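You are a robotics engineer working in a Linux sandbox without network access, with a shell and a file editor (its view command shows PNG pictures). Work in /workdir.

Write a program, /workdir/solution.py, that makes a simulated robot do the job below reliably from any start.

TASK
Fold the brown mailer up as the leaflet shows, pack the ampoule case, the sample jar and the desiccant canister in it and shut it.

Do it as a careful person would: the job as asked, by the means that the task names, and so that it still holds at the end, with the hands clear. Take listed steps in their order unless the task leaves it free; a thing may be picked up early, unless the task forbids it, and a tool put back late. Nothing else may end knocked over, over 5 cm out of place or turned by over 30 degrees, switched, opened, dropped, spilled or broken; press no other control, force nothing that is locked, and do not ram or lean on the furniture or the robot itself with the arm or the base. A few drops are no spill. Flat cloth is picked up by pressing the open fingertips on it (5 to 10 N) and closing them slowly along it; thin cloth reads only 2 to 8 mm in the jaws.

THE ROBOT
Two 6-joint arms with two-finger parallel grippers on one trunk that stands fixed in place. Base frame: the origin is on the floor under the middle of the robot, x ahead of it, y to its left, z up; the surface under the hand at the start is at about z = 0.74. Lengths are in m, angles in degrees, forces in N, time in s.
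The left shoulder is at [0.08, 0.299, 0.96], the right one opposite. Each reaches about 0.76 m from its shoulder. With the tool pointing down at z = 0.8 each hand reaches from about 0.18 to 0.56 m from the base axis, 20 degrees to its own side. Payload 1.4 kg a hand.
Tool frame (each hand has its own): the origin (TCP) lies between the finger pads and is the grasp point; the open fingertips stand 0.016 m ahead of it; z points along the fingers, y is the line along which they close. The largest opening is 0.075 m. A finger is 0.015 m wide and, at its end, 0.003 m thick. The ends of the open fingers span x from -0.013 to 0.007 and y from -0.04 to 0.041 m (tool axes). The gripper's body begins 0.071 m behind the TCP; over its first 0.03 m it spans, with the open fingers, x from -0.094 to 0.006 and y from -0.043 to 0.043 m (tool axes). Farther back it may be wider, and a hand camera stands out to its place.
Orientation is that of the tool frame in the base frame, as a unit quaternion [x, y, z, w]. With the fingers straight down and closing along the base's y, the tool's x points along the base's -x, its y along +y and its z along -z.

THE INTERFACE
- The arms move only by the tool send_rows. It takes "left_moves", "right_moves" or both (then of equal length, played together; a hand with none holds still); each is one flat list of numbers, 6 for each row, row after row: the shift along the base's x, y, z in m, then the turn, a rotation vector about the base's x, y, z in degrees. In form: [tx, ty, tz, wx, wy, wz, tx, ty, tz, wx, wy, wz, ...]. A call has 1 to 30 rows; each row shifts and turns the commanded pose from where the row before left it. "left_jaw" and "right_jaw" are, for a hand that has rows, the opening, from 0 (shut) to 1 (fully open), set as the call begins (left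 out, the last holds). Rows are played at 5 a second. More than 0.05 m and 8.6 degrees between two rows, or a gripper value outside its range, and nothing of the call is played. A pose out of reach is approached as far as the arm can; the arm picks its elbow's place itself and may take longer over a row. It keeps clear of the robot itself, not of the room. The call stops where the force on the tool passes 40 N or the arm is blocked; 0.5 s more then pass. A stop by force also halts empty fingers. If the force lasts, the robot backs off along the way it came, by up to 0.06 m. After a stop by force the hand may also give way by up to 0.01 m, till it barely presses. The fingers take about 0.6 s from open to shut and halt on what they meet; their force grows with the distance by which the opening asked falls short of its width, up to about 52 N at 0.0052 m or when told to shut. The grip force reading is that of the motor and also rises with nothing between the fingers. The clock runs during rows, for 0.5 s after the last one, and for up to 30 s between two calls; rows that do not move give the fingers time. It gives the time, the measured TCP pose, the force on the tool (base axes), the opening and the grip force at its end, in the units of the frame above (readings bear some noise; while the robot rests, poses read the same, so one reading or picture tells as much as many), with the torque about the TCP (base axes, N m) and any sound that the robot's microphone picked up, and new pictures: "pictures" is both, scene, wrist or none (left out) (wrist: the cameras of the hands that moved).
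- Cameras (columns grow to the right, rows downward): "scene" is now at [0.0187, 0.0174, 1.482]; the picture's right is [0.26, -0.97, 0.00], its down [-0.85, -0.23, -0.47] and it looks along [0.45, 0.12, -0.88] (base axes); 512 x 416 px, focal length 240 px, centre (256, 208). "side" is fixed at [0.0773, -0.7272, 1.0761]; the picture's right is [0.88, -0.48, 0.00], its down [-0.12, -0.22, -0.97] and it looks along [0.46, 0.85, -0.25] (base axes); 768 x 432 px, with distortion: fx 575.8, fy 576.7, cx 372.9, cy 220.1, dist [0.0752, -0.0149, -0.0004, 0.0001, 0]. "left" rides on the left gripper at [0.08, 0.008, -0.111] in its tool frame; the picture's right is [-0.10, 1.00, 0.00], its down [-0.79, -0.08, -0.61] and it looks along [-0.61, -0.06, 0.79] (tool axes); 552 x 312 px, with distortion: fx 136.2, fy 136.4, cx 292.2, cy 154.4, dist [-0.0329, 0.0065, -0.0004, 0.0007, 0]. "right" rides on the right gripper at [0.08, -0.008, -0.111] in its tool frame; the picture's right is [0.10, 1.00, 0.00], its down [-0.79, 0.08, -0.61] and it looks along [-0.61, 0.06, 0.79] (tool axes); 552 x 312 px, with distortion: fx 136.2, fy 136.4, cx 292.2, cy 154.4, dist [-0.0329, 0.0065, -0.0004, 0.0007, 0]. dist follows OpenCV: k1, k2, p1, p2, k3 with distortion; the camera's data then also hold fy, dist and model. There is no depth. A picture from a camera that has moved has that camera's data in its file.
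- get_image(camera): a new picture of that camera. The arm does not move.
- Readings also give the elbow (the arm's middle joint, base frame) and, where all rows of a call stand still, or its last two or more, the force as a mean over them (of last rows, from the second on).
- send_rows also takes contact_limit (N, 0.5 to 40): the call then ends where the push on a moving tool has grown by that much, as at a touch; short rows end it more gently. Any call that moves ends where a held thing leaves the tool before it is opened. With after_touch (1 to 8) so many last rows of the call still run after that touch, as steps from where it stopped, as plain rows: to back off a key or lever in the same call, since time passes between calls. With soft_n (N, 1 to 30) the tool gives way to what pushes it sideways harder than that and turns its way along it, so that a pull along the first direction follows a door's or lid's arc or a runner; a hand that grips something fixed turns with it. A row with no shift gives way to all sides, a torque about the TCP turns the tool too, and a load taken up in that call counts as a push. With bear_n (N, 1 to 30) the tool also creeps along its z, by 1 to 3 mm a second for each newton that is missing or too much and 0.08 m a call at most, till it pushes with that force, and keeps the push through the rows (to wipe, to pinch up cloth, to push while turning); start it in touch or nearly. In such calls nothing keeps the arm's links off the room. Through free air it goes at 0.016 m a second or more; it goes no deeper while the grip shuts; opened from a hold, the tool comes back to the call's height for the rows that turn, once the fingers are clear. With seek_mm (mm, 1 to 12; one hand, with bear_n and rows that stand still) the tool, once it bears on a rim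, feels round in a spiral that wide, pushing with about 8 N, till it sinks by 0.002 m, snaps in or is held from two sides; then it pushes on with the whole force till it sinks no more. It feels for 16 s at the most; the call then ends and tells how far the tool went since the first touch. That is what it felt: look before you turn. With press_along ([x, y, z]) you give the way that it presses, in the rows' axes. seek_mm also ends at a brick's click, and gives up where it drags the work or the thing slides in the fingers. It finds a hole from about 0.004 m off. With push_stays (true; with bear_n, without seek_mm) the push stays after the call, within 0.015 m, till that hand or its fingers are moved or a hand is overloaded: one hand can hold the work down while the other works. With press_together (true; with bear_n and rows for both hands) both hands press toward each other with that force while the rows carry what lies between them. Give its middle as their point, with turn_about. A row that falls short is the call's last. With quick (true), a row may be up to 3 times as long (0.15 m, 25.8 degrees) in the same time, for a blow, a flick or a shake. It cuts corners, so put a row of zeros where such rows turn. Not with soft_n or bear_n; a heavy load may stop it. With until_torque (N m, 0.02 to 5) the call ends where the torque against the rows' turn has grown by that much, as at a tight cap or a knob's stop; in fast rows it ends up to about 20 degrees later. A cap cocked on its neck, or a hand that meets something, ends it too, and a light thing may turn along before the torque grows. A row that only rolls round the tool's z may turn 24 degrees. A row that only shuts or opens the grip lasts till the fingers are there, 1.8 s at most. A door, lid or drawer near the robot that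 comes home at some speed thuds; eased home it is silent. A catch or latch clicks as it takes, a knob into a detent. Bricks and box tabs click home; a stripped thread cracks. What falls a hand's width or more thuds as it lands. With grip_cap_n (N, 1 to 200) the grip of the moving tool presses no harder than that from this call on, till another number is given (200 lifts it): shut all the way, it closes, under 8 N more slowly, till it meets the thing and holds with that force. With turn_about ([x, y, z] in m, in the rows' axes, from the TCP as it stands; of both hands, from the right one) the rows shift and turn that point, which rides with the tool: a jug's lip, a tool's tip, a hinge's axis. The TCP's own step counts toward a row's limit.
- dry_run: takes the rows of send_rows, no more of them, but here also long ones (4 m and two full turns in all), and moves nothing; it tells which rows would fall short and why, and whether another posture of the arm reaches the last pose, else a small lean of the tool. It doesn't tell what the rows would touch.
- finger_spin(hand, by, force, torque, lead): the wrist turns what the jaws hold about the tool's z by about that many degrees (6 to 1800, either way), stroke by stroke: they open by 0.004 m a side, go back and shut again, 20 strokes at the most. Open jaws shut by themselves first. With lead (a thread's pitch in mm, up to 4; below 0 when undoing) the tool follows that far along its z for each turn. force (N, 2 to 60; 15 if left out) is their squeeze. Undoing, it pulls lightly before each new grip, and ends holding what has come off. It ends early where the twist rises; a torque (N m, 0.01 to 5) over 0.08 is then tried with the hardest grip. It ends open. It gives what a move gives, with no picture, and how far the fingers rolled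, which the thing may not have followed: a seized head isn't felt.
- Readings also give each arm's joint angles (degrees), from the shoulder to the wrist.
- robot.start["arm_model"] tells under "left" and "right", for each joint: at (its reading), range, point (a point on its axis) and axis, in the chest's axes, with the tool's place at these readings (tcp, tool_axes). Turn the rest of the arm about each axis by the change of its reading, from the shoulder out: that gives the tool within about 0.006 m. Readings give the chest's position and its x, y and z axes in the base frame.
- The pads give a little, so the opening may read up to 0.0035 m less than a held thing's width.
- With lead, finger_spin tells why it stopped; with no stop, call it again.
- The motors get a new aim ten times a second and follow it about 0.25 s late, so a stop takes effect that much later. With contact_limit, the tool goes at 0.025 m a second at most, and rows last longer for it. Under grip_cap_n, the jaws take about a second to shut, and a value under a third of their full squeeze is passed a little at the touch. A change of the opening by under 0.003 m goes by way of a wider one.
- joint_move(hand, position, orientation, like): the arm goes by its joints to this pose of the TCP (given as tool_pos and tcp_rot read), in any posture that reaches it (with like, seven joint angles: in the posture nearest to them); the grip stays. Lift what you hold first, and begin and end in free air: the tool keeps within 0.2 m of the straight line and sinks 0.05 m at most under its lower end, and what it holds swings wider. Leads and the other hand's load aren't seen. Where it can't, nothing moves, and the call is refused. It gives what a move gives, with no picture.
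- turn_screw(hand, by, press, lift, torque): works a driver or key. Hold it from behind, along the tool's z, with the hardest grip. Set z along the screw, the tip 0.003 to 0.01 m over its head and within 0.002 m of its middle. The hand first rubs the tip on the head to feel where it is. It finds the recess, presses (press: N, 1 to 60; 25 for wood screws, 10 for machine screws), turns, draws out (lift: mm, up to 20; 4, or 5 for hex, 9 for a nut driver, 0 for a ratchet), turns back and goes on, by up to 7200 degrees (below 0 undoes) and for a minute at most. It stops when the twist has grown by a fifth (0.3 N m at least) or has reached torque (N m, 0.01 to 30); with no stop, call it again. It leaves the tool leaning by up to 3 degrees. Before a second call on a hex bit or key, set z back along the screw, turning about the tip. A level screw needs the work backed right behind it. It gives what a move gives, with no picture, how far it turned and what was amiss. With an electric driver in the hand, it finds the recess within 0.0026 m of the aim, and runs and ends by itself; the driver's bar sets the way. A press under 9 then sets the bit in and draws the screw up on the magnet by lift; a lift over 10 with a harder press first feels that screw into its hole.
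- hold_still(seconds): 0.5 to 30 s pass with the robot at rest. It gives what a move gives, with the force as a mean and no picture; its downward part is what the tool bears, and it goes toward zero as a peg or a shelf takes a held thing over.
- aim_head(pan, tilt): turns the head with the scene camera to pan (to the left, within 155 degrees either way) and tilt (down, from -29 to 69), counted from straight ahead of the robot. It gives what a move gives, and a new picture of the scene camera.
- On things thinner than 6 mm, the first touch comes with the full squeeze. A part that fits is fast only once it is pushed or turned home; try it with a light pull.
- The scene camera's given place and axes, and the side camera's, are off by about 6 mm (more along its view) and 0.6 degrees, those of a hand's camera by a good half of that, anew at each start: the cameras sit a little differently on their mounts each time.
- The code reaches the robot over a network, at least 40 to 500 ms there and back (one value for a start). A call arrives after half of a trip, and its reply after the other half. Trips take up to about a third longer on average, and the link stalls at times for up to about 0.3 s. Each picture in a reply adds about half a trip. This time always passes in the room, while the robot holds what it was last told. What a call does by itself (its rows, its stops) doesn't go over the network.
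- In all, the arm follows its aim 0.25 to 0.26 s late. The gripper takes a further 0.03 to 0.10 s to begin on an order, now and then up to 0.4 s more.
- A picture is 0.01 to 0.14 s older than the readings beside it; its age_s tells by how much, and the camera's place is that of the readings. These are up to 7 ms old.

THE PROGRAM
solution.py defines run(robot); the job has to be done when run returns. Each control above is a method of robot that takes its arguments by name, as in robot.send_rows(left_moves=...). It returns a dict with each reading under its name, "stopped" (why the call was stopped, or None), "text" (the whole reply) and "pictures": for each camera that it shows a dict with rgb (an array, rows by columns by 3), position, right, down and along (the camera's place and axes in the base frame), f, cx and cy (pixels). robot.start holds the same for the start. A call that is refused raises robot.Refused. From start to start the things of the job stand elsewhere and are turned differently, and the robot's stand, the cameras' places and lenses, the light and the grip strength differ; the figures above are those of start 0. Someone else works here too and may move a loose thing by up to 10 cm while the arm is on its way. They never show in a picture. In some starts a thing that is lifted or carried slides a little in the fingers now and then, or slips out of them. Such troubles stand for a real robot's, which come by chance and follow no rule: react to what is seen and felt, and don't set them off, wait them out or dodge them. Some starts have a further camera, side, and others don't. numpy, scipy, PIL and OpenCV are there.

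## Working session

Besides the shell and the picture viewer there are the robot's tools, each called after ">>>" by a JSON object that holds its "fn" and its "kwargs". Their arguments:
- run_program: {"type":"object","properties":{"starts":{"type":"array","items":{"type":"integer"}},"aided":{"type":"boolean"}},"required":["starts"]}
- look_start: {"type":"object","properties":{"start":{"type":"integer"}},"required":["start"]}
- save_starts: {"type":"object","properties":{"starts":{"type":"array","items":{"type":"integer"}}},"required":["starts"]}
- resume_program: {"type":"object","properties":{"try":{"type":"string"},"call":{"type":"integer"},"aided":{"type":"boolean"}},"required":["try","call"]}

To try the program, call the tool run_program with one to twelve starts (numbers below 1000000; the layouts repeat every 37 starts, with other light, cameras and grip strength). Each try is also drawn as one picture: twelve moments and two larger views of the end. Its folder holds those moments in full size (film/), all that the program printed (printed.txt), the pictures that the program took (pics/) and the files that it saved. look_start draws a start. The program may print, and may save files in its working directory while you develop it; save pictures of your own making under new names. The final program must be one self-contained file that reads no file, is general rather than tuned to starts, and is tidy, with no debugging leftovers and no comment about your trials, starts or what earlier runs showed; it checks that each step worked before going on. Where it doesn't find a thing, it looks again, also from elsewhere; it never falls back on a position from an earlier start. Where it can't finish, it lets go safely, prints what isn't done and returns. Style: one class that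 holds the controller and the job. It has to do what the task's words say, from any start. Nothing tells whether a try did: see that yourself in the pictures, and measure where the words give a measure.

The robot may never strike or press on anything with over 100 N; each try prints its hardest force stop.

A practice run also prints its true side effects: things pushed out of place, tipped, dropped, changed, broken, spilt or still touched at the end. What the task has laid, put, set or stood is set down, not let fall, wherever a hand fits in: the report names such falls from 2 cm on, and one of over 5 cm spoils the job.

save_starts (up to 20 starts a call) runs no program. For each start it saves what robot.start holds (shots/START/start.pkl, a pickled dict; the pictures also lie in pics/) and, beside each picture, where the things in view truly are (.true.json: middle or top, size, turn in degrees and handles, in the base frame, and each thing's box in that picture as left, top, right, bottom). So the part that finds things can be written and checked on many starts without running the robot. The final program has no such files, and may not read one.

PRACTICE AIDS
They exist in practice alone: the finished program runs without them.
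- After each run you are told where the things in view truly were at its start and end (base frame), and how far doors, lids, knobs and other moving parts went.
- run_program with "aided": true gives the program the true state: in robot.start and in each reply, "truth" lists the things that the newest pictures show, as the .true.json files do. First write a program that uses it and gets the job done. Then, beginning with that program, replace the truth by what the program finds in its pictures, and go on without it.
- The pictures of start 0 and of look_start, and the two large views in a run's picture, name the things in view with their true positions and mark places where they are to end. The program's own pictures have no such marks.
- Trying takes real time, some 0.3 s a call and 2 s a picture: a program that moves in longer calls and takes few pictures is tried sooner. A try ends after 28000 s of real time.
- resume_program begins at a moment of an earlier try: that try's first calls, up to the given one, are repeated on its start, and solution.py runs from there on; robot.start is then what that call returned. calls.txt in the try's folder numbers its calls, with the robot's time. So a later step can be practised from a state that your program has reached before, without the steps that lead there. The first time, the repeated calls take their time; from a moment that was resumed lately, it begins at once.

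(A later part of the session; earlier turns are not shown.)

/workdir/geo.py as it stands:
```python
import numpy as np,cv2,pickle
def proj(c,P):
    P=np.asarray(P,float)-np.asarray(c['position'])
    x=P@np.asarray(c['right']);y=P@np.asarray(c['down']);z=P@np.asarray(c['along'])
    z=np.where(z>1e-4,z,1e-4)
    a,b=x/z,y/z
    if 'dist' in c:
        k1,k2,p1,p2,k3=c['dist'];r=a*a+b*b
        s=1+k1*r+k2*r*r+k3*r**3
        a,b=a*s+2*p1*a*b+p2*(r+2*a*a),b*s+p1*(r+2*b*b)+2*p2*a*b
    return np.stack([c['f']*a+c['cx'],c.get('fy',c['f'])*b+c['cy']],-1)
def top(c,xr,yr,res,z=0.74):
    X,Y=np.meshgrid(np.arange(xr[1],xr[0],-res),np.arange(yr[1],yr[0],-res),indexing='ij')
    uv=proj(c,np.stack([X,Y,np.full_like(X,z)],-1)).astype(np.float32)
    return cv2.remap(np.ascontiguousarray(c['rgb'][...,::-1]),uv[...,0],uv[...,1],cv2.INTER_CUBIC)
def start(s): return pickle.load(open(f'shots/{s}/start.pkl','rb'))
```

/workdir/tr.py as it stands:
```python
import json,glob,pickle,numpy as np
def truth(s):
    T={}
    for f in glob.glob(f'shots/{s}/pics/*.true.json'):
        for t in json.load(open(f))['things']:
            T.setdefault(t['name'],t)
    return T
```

View /workdir/v/a.png

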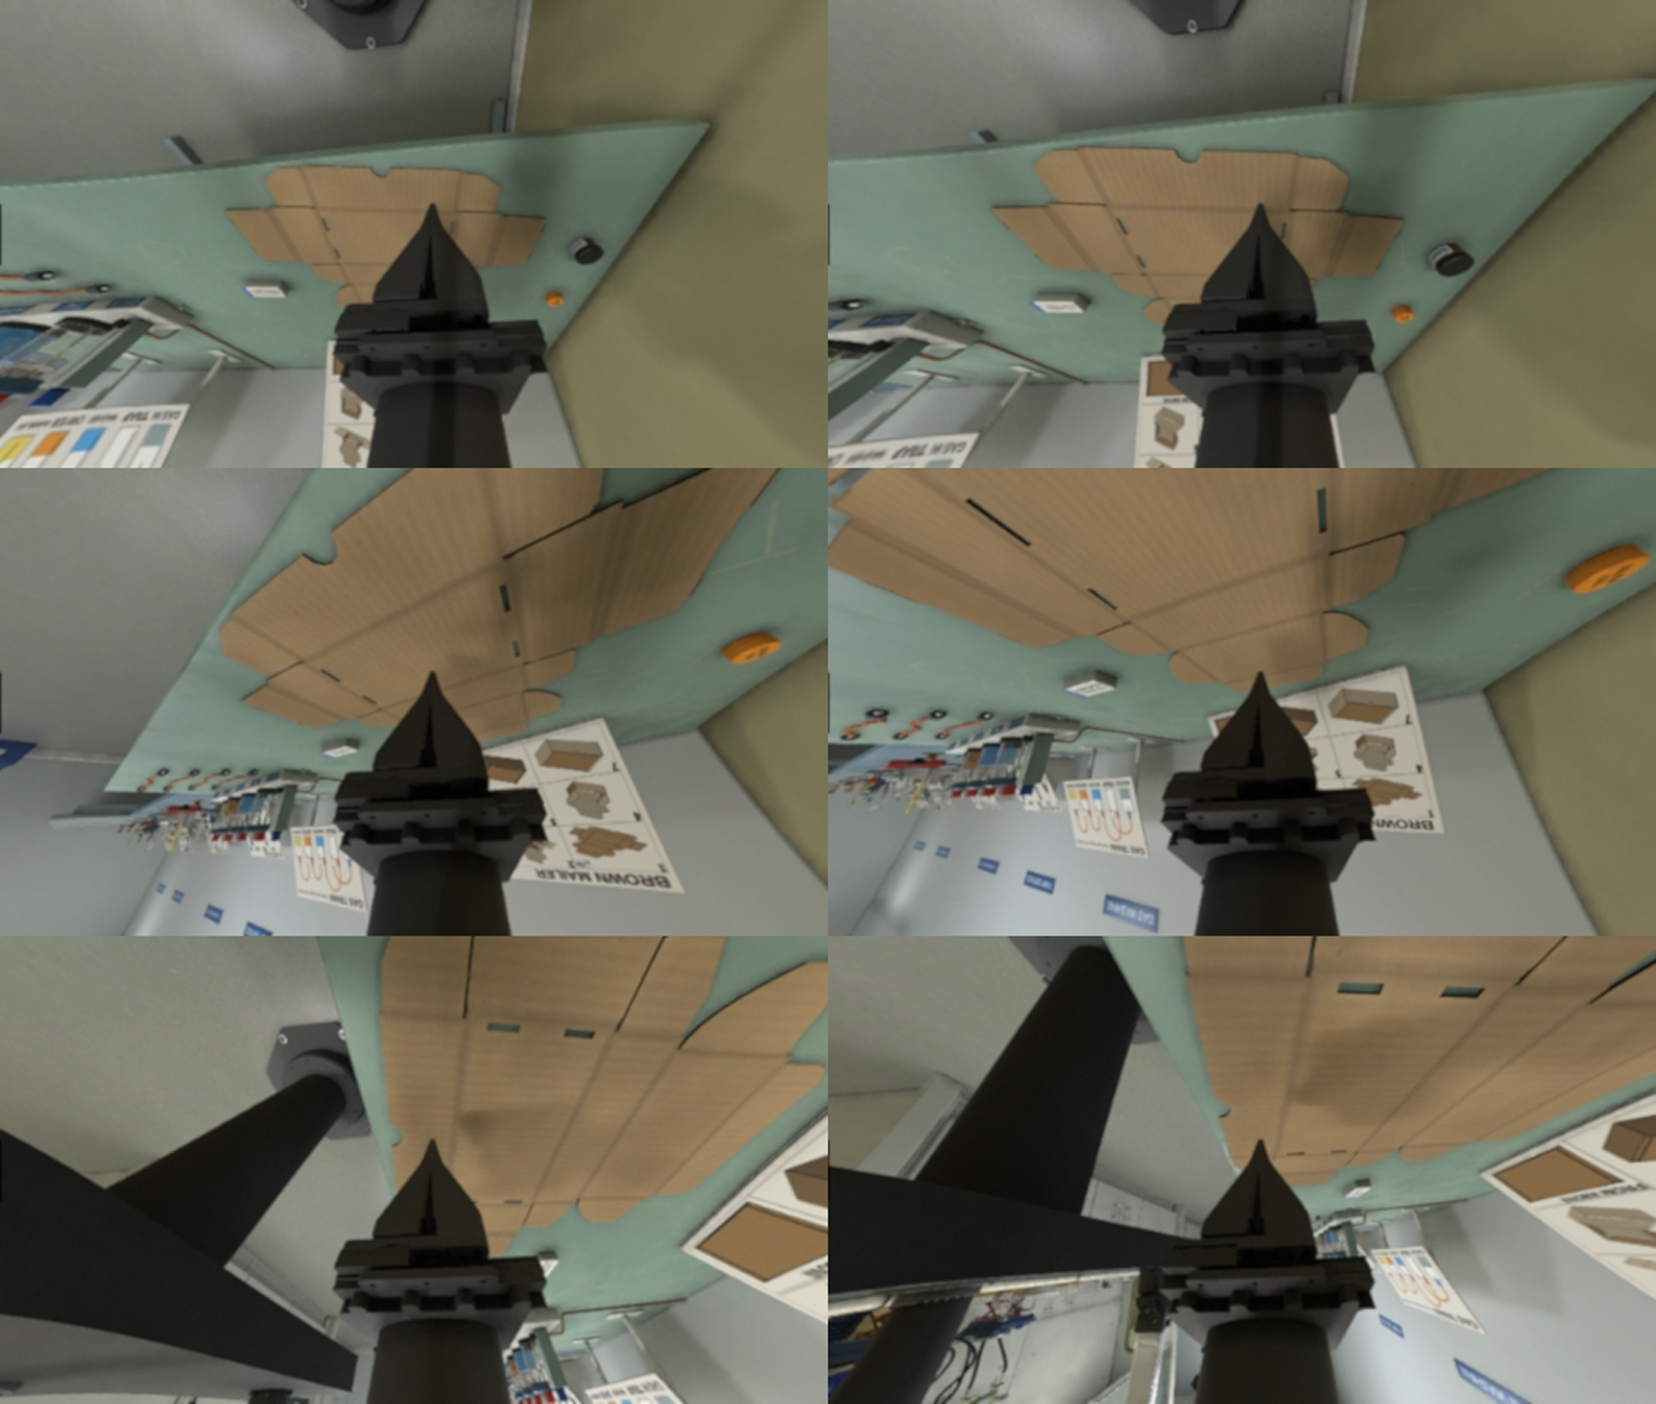

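View /workdir/v/b.png

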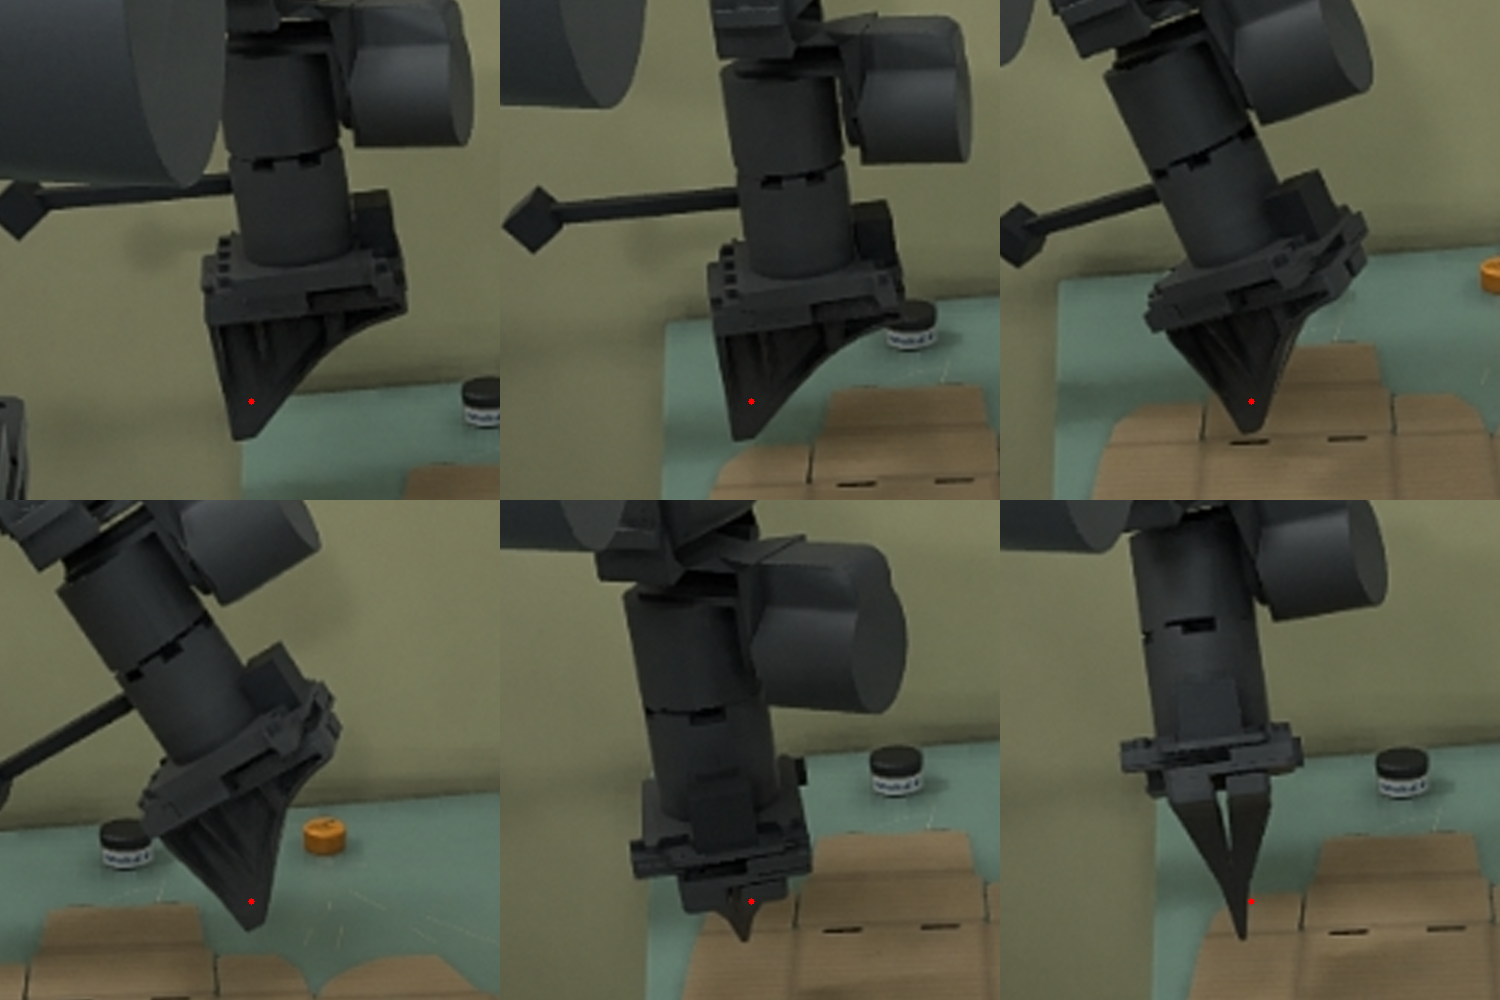

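```bash
cd /workdir; cat > t1.py <<'E'
from geo import *
from tr import *
import sys
def mframe(s):
    T=truth(s); m=T['brown mailer']; c=np.array(m['centre']); a=np.radians(m['yaw'])
    return np.array([c[0],c[1],0.74]),np.array([[np.cos(a),-np.sin(a),0],[np.sin(a),np.cos(a),0],[0,0,1]])
res=0.0004
U,V=np.meshgrid(np.arange(-0.24,0.24,res),np.arange(0.29,-0.13,-res))
def rect(c,o,R,z=0.003):
    P=np.stack([U,V,np.full_like(U,z)],-1)@R.T+o
    uv=proj(c,P).astype(np.float32)
    return cv2.remap(np.ascontiguousarray(c['rgb'][...,::-1]),uv[...,0],uv[...,1],cv2.INTER_CUBIC)
if __name__=='__main__':
    for s in range(37):
        d=start(s); c=d['pictures']['side']; o,R=mframe(s)
        r=o-c['position']; print(s,round(np.linalg.norm(r),2),round(np.degrees(np.arcsin(-r[2]/np.linalg.norm(r)))),round(c['f']),end=' | ')
    d=start(5); cv2.imwrite('v/a.png',rect(d['pictures']['side'],*mframe(5)))
E
python3 t1.py
```

```text
0 0.97 20 576 | 1 1.01 31 576 | 2 1.34 25 576 | 3 0.95 26 576 | 4 0.99 21 576 | 5 0.89 32 542 | 6 1.29 20 576 | 7 0.9 22 576 | 8 0.92 31 562 | 9 0.91 22 576 | 10 0.91 25 576 | 11 1.11 18 576 | 12 1.31 27 576 | 13 0.88 24 576 | 14 0.94 20 576 | 15 0.91 30 574 | 16 1.02 23 569 | 17 0.97 24 576 | 18 0.94 30 563 | 19 0.86 21 576 | 20 0.93 28 551 | 21 0.9 32 576 | 22 0.9 32 576 | 23 0.85 24 573 | 24 0.95 33 568 | 25 0.99 32 465 | 26 0.99 21 576 | 27 1.02 31 542 | 28 0.96 31 569 | 29 0.95 31 576 | 30 1.37 25 576 | 31 1.04 29 542 | 32 1.27 20 576 | 33 1.03 28 536 | 34 0.9 22 576 | 35 0.93 26 576 | 36 0.93 26 554 | 
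```

View /workdir/v/a.png

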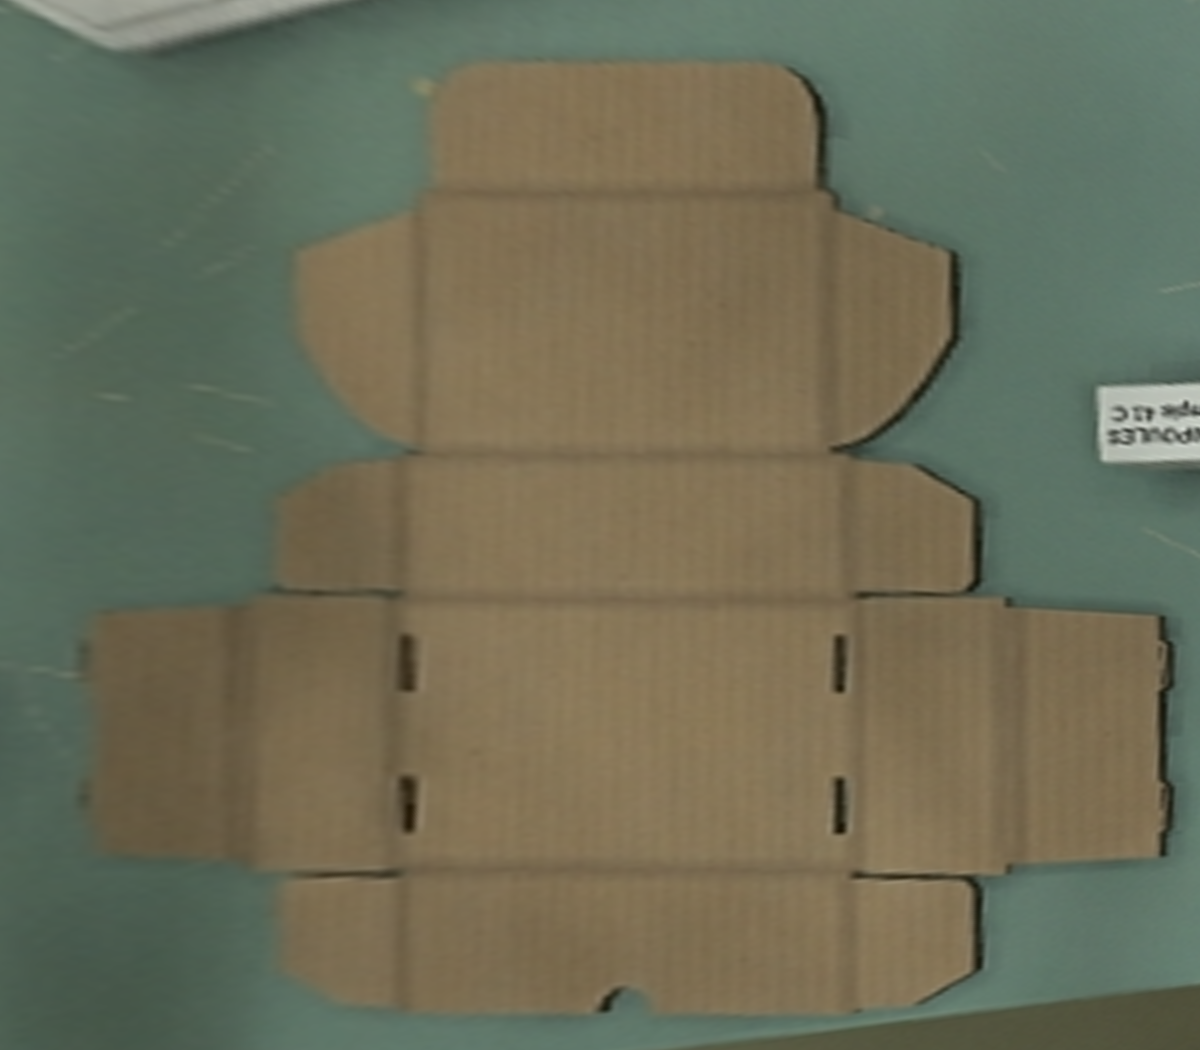

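```bash
cd /workdir; cat > fit0.py <<'E'
from geo import *
from scipy.spatial.transform import Rotation as Rot
from scipy.ndimage import map_coordinates,gaussian_filter
from scipy.optimize import least_squares
HALF=[(0,-101.5),(7,-104.4),(10,-111.3),(90,-111.3),(90,-109.5),(118,-108.5),(138,-94),(138,-60),(135,-57),(93,-56),(151.3,-54.5),(151.3,-51.5),(158,-51),(213.5,-48.5),(213.5,-38),(216.5,-36),(216.5,-20),(213.5,-18),
(213.5,18),(216.5,20),(216.5,36),(213.5,38),(213.5,48.5),(158,51),(151.3,51.5),(151.3,54.5),(93,56),(135,57),(138,60),(138,94),(118,108.5),(90,109.5),(83,113),(96,118),(110,130),(121,146),(130,165),(130,193),(82,209),(82,216.8),(77,216.8),(77,250),(72,262.5),(59,268),(0,268)]
def outline(H=HALF):
    H=np.array(H,float)/1000
    return np.vstack([H,(H*[-1,1])[-2:0:-1]])
def samples(poly,step=0.004):
    P=[];N=[];I=[]
    for i,(a,b) in enumerate(zip(poly,np.roll(poly,-1,0))):
        L=np.linalg.norm(b-a)
        if L<0.006: continue
        d=(b-a)/L
        for t in np.linspace(0.002,L-0.002,max(1,int(L/step))):
            p=a+d*t
            if 0.05<abs(p[1])<0.06 and 0.088<abs(p[0])<0.14: continue
            if 0.108<p[1]<0.119 and abs(p[0])<0.097: continue
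            P.append(p);N.append([d[1],-d[0]]);I.append(i)
    return np.array(P),np.array(N),np.array(I)
def moved(c,x):
    R=Rot.from_rotvec(x[3:]).as_matrix()
    d=dict(c); d['position']=np.array(c['position'])+x[:3]
    for k in('right','down','along'): d[k]=R@np.array(c[k])
    return d
def fitcam(c,o,Rm,ranges=(18,12,8,5,3,3),prior=(0.02,0.15),H=HALF,x0=None):
    im=c['rgb'].astype(np.float32); ch=gaussian_filter(im[...,0]-im[...,1],0.7); lum=gaussian_filter(im.mean(2),0.7)
    P,N,I=samples(outline(H)); N3=np.c_[N,0*N[:,0]]@Rm.T; P0=np.c_[P,0*P[:,0]]@Rm.T+o
    x=np.zeros(6) if x0 is None else x0.copy()
    for rg in ranges:
        cc=moved(c,x); facing=((cc['position']-P0)*N3).sum(1)>0
        P3=P0+np.outer(np.where(facing,0.0015,0.003),[0,0,1])
        uv=proj(cc,P3); tg=proj(cc,P3+0.001*np.cross([0,0,1],N3))-uv; n=np.c_[tg[:,1],-tg[:,0]]; n/=np.linalg.norm(n,axis=1)[:,None]
        n*=np.sign(((proj(cc,P3+0.001*N3)-uv)*n).sum(1))[:,None]
        ts=np.arange(-rg-1.5,rg+1.51,0.25); Q=uv[:,None]+ts[None,:,None]*n[:,None]
        pr=map_coordinates(ch,[Q[...,1],Q[...,0]],order=1,cval=np.nan); lu=map_coordinates(lum,[Q[...,1],Q[...,0]],order=1,cval=0)
        g=np.nan_to_num(pr[:,:-12]-pr[:,12:]); g[(lu[:,12:]<45)|(lu[:,:-12]<45)]=0
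        k=g.argmax(1); gm=g.max(1); w=np.clip(g-0.6*gm[:,None],0,None)*(abs(np.arange(g.shape[1])-k[:,None])<8)
        t=(w*ts[6:-6]).sum(1)/(w.sum(1)+1e-9)
        ok=(gm>10)&(((P3-cc['position'])@cc['along'])>0.03)
        tgt=uv+t[:,None]*n
        def f(x): return np.r_[(((proj(moved(c,x),P3)-tgt)*n).sum(1))[ok],x[:3]/prior[0],x[3:]/prior[1]]
        x=least_squares(f,x,loss='cauchy',f_scale=max(0.4,rg/6),x_scale=[.001]*3+[.01]*3).x
    r=f(x)[:-6]
    scale=((proj(cc,P3+0.001*N3)-uv)*n).sum(1)
    return x,ok.sum(),np.median(abs(r)),(I[ok],P[ok],-r/scale[ok],scale[ok])
E
cat > t2.py <<'E'
from fit0 import *
from t1 import *
np.set_printoptions(precision=1,suppress=True,linewidth=200)
acc=[]
for s in range(37):
    d=start(s); o,R=mframe(s); c=d['pictures']['side']
    x,n,m,_=fitcam(c,o,R,prior=(0.01,0.01))
    if m<0.3 and n>250: acc.append(rect(moved(c,x),o,R).astype(np.float32))
print(len(acc))
A=np.median(np.array(acc),0); A=np.ascontiguousarray(((A+A[:,::-1])/2*1.3).clip(0,255).astype(np.uint8))
A=cv2.resize(A[:,580:],None,fx=1.6,fy=1.6,interpolation=cv2.INTER_CUBIC)
for p in HALF: cv2.circle(A,(int(((p[0]/1000+0.24)/res-580)*1.6),int((0.29-p[1]/1000)/res*1.6)),2,(0,0,255),-1)
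cv2.imwrite('v/a.png',A[50:1660])
L=pickle.load(open('runs/003_start5/log.pkl','rb')); o,R=mframe(5)
for r in L[1:]:
    if 'left' in r['pictures']:
        c=r['pictures']['left']; x,n,m,_=fitcam(c,o,R)
        Rt=Rot.from_quat(r['left_tcp_rot']); tip=np.array(r['left_tool_pos'])+Rt.apply([0,0,0.016])
        tip2=Rot.from_rotvec(x[3:]).apply(tip-c['position'])+c['position']+x[:3]
        print(x[:3]*1000,np.degrees(x[3:]),n,round(m,2),'tip err',(tip2-tip)*1000,'rot in tool',Rt.inv().apply(np.degrees(x[3:])))
E
python3 t2.py
```

```text
36
[-5.9 -0.4 -4.3] [ 2.  -3.   0.9] 238 0.17 tip err [ 0.8  5.2 -0.1] rot in tool [-2. -3. -1.]
[-4.9 -2.9 -5.7] [ 0.5 -3.9  1.2] 239 0.21 tip err [3.8 0.  0. ] rot in tool [-0.5 -3.9 -1.2]
[-4.6 -2.6 -4.7] [ 0.4 -3.7  0.8] 241 0.19 tip err [ 3.5 -0.6  0.6] rot in tool [-0.4 -3.7 -0.8]
[-3.9 -4.2 -0.2] [ 0.1 -3.5  1.6] 249 0.2 tip err [ 3.4 -1.1  5.9] rot in tool [-2.2 -3.  -1. ]
[-4.4 -3.6  1. ] [-0.4 -3.2  1.1] 210 0.24 tip err [ 0.3 -1.8  8.4] rot in tool [-1.2 -3.2 -0.5]
[-4.8 -9.   2.6] [-0.  -3.4  1.4] 209 0.14 tip err [ 4.8 -9.1  2.4] rot in tool [-3.4 -0.  -1.4]
[-1.7 -4.6  6.3] [ 0.5 -2.8  0.9] 180 0.14 tip err [ 3.8 -4.   4.9] rot in tool [-2.8  0.5  0.6]
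```

View /workdir/v/a.png

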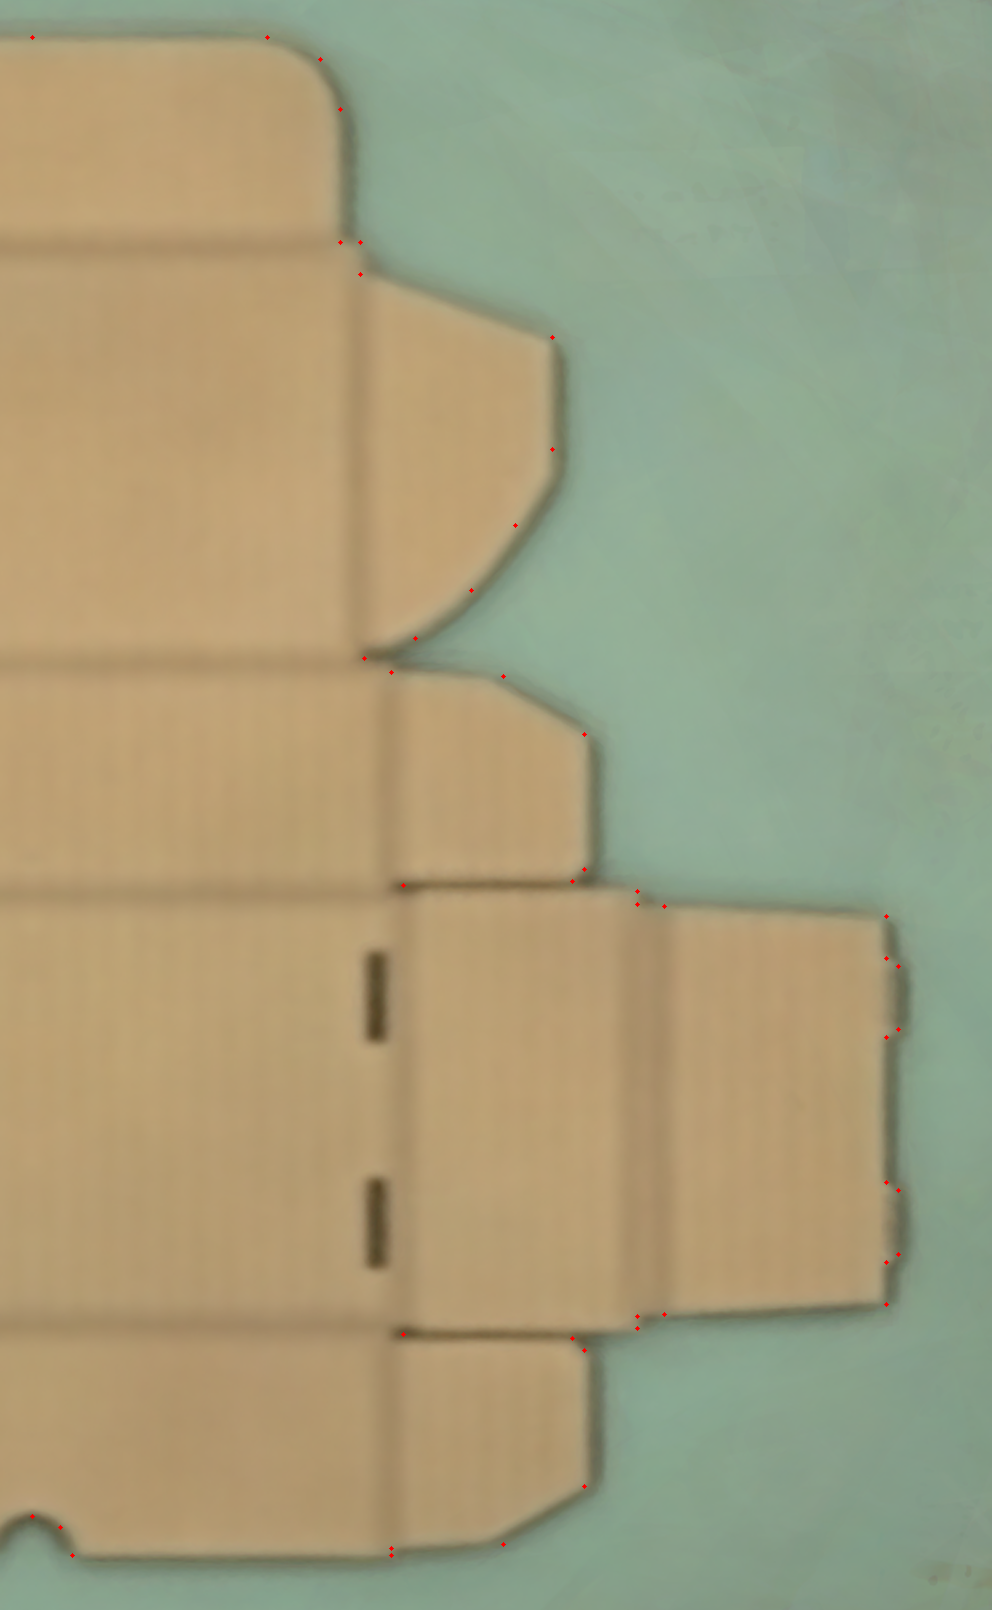

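```bash
cd /workdir; cat > t3.py <<'E'
from geo import *
from scipy.spatial.transform import Rotation as Rot
ims=[]
for h in('left','right'):
    A=np.array([start(s)['pictures'][h]['rgb'][...,::-1].astype(np.float32) for s in range(37)])
    d=start(0); c=d['pictures'][h]; R=Rot.from_quat(d[h+'_tcp_rot']); p=np.array(d[h+'_tool_pos'])
    print(h,R.inv().apply(c['position']-p),[R.inv().apply(c[k]).round(3) for k in('right','down','along')])
    for im in (A[0],A[8],np.median(A,0)):
        im=cv2.resize((im[120:260,210:380]/255)**0.6*255,None,fx=3.5,fy=3.5,interpolation=cv2.INTER_CUBIC).clip(0,255).astype(np.uint8)
        for q in([0.005,0.0375,0.016],[0.005,-0.0375,0.016],[0.006,0.0375,-0.03],[0.006,-0.0375,-0.03],[0.006,0.043,-0.071],[0.006,-0.043,-0.071]):
            u,v=proj(c,p+R.apply(q)); cv2.circle(im,(int((u-210+.5)*3.5),int((v-120+.5)*3.5)),2,(0,0,255),-1)
        ims.append(im)
cv2.imwrite('v/a.png',np.vstack([np.hstack(ims[:3]),np.hstack(ims[3:])]))
E
python3 t3.py
```

```text
left [ 0.07943329  0.00706671 -0.1113382 ] [array([-0.099,  0.995, -0.   ]), array([-0.787, -0.079, -0.612]), array([-0.609, -0.061,  0.791])]
right [ 0.08111026 -0.0085924  -0.11015805] [array([ 0.097,  0.995, -0.   ]), array([-0.788,  0.076, -0.612]), array([-0.608,  0.06 ,  0.791])]
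```

View /workdir/v/a.png

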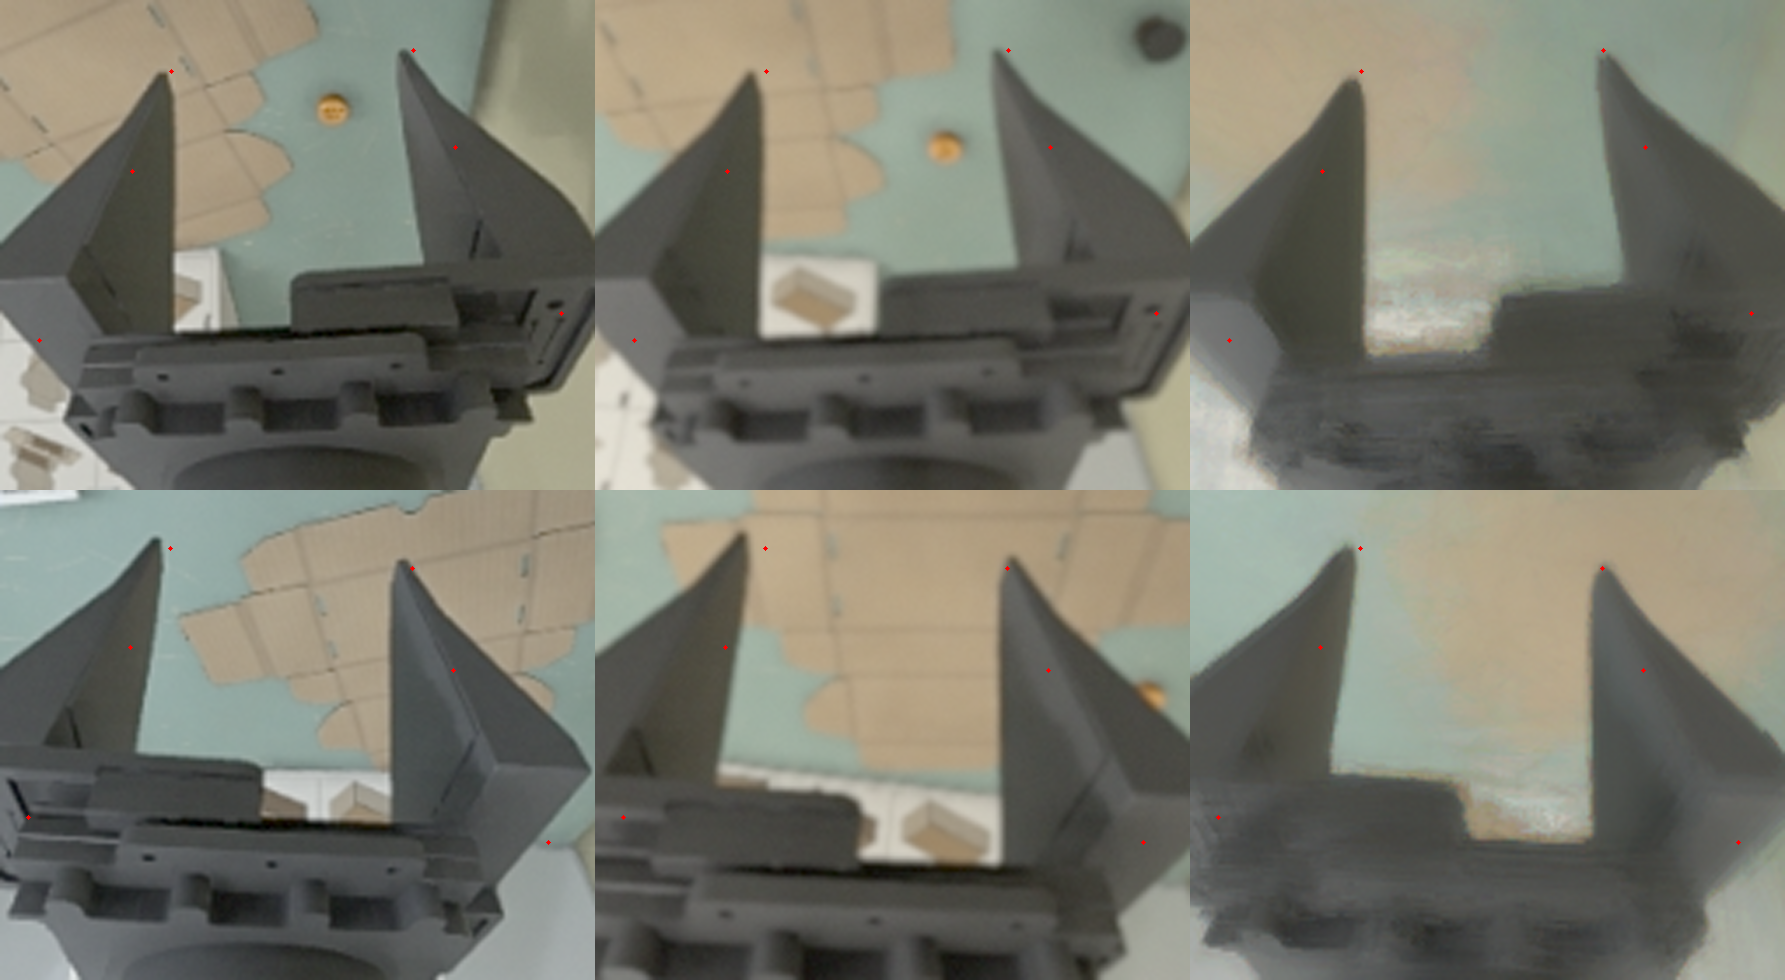

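```bash
cd /workdir; cat > t4.py <<'E'
from fit0 import *
np.set_printoptions(precision=2,suppress=True,linewidth=200)
Z=np.array([0.012,0.006,0,-0.006,-0.012,-0.02,-0.028,-0.036,-0.044])
par=np.r_[np.interp(-Z,[-.016,.065],[.002,.018]),np.interp(-Z,[-.016,.05],[-.004,-.05]),0.003]
def pts(par,g):
    P=[];N=[];K=[]
    n=len(Z)
    for sg in(1,-1):
        for i,z in enumerate(Z):
            P.append([0.006,sg*(g/2+par[i]),z]);N.append([0,sg,0]);K.append(i)
        for i,z in enumerate(Z):
            P.append([par[n+i],sg*g/2,z]);N.append([0,-sg,0]);K.append(n+i)
        P.append([par[-1],sg*(g/2+0.0008),0.016]);N.append([0,0,0]);K.append(2*n)
    return np.array(P),np.array(N),np.array(K)
def nomcam(h,c):
    sg=1 if h=='left' else -1
    al=np.array([-0.6085,-0.0605*sg,0.7912]); ri=np.array([-0.099*sg,0.995,0]); al/=np.linalg.norm(al); ri-=al*(ri@al); ri/=np.linalg.norm(ri)
    d=dict(c); d.update(position=np.array([0.08,0.008*sg,-0.111]),right=ri,along=al,down=np.cross(al,ri)); return d
D=[]
for s in range(37):
    d=start(s)
    for h in('left','right'):
        c=d['pictures'][h]; R=Rot.from_quat(d[h+'_tcp_rot']); p=np.array(d[h+'_tool_pos'])
        D.append([h,nomcam(h,c),gaussian_filter(c['rgb'].astype(np.float32).mean(2),0.5),0.075,np.zeros(6),np.r_[R.inv().apply(c['position']-p),R.inv().apply(c['along']),R.inv().apply(c['right'])]])
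for h in('left','right'): print(np.mean([d[5] for d in D if d[0]==h],0)*1000,np.std([d[5] for d in D if d[0]==h],0)*1000)
def normals(cc,P,N):
    uv=proj(cc,P); n=np.zeros_like(uv); m=len(Z)
    for o in(0,2*m+1):
        for a in(o,o+m):
            t=uv[a+m-1]-uv[a]; t=np.array([t[1],-t[0]])/np.linalg.norm(t)
            n[a:a+m]=t*np.sign((proj(cc,P[a]+0.001*N[a])-uv[a])@t)
        t=uv[o+2*m]-(uv[o+1]+uv[o+m+1])/2; n[o+2*m]=t/np.linalg.norm(t)
    return uv,n
for it,rg in enumerate((7,6,5,4,3,3,2,2,2,2)):
    obs=[]
    for d in D:
        h,c,lum,g,x,_=d; P,N,K=pts(par,g)
        uv,n=normals(moved(c,x),P,N)
        ts=np.arange(-rg-1.5,rg+1.51,0.25); Q=uv[:,None]+ts[None,:,None]*n[:,None]
        pr=map_coordinates(lum,[Q[...,1],Q[...,0]],order=1); G=pr[:,12:]-pr[:,:-12]
        k=G.argmax(1); gm=G.max(1); w=np.clip(G-0.6*gm[:,None],0,None)*(abs(np.arange(G.shape[1])-k[:,None])<8)
        t=(w*ts[6:-6]).sum(1)/(w.sum(1)+1e-9); ok=gm>15; tgt=uv+t[:,None]*n
        W=ok*np.where(K==2*len(Z),2,1)/0.2
        f=lambda x:np.r_[((proj(moved(c,x),P)-tgt)*n).sum(1)*W,x[:3]/0.002,x[3:]/0.004]
        d[4]=least_squares(f,x,loss='soft_l1',f_scale=2,x_scale=[.001]*3+[.01]*3).x; obs.append((tgt,n,ok))
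    mean=np.mean([d[4] for d in D],0)
    for d in D: d[4]=d[4]-mean
    F=lambda par:np.concatenate([((proj(moved(d[1],d[4]),pts(par,d[3])[0])-o[0])*o[1]).sum(1)[o[2]] for d,o in zip(D,obs)])
    r=least_squares(F,par,loss='soft_l1',f_scale=0.3,x_scale=0.001); par=r.x
    print(it,np.median(abs(r.fun)),mean*1000)
print(par*1000); print(np.std([d[4] for d in D],0)*1000)
for h in('left','right'): print(np.mean([d[4] for d in D if d[0]==h],0)*1000)
E
python3 t4.py
```

```text
[  80.45    7.91 -111.26 -609.26  -59.5   790.74  -97.48  995.23   -0.21] [0.97 0.89 0.18 0.95 1.12 0.77 1.23 0.13 1.09]
[  80.42   -7.77 -110.08 -609.56   60.03  790.48   97.38  995.25   -0.49] [0.76 0.93 0.24 0.9  1.03 0.69 1.21 0.13 0.97]
0 0.6804210386909293 [-8.64  0.51 -9.71 -5.08 76.7   3.12]
1 0.6393848134541257 [-1.41  2.06 -2.02 -1.29 13.44 12.56]
2 0.619614297047208 [ 0.24  1.61 -0.   -1.18 -2.32  8.4 ]
3 0.6045633156673184 [ 0.05  1.44  0.14 -1.49 -0.89  7.21]
4 0.6004346494108453 [ 0.01  1.35  0.14 -1.67 -0.46  6.56]
5 0.6000596560829092 [-0.01  1.35  0.16 -1.65 -0.37  6.6 ]
6 0.5993803400970218 [ 0.01  1.32  0.14 -1.69 -0.41  6.35]
7 0.5989226700444872 [-0.    1.31  0.12 -1.69 -0.28  6.32]
8 0.5990024251664882 [ 0.    1.31  0.12 -1.7  -0.27  6.3 ]
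9 0.5990696706976278 [-0.    1.31  0.12 -1.69 -0.26  6.31]
[  3.3    4.24   5.27   6.33   7.57  10.82  14.11  17.48  20.79  -7.28 -12.93 -17.89 -21.78 -25.66 -30.79 -36.27 -41.99 -47.94   4.68]
[2.58 2.07 3.21 4.2  3.09 4.45]
[-0.01  0.16  0.02  2.33  1.24  1.12]
[ 0.01 -0.16 -0.02 -2.33 -1.24 -1.12]
```

```bash
cd /workdir; python3 - <<'E'
s=open('t4.py').read()
s=s.replace("def pts(par,g):\n","par=np.r_[par,0.0]\ndef pts(par,g):\n    y0=par[-1];par=par[:-1]\n").replace("return np.array(P),np.array(N),np.array(K)","return np.array(P)+[0,y0,0],np.array(N),np.array(K)")
s=s.replace("for h in('left','right'): print(np.mean([d[5]","if 0: print(np.mean([d[5]")
open('t4.py','w').write(s)
E
python3 t4.py | tail -6
```

```text
8 0.09389351270856298 [-0.01 -0.06  0.04 -1.95 -0.11  1.03]
9 0.09391202077975822 [-0.01 -0.06  0.04 -1.95 -0.11  1.03]
[  3.22   4.19   5.25   6.31   7.55  10.74  14.08  17.43  20.77  -7.28 -12.69 -17.86 -21.71 -25.56 -30.65 -35.86 -41.87 -47.39   4.98  -0.72]
[2.59 2.04 3.21 4.22 3.1  4.11]
[ 0.13  0.15 -0.03  2.2   0.67  1.22]
[-0.13 -0.15  0.03 -2.2  -0.67 -1.22]
```

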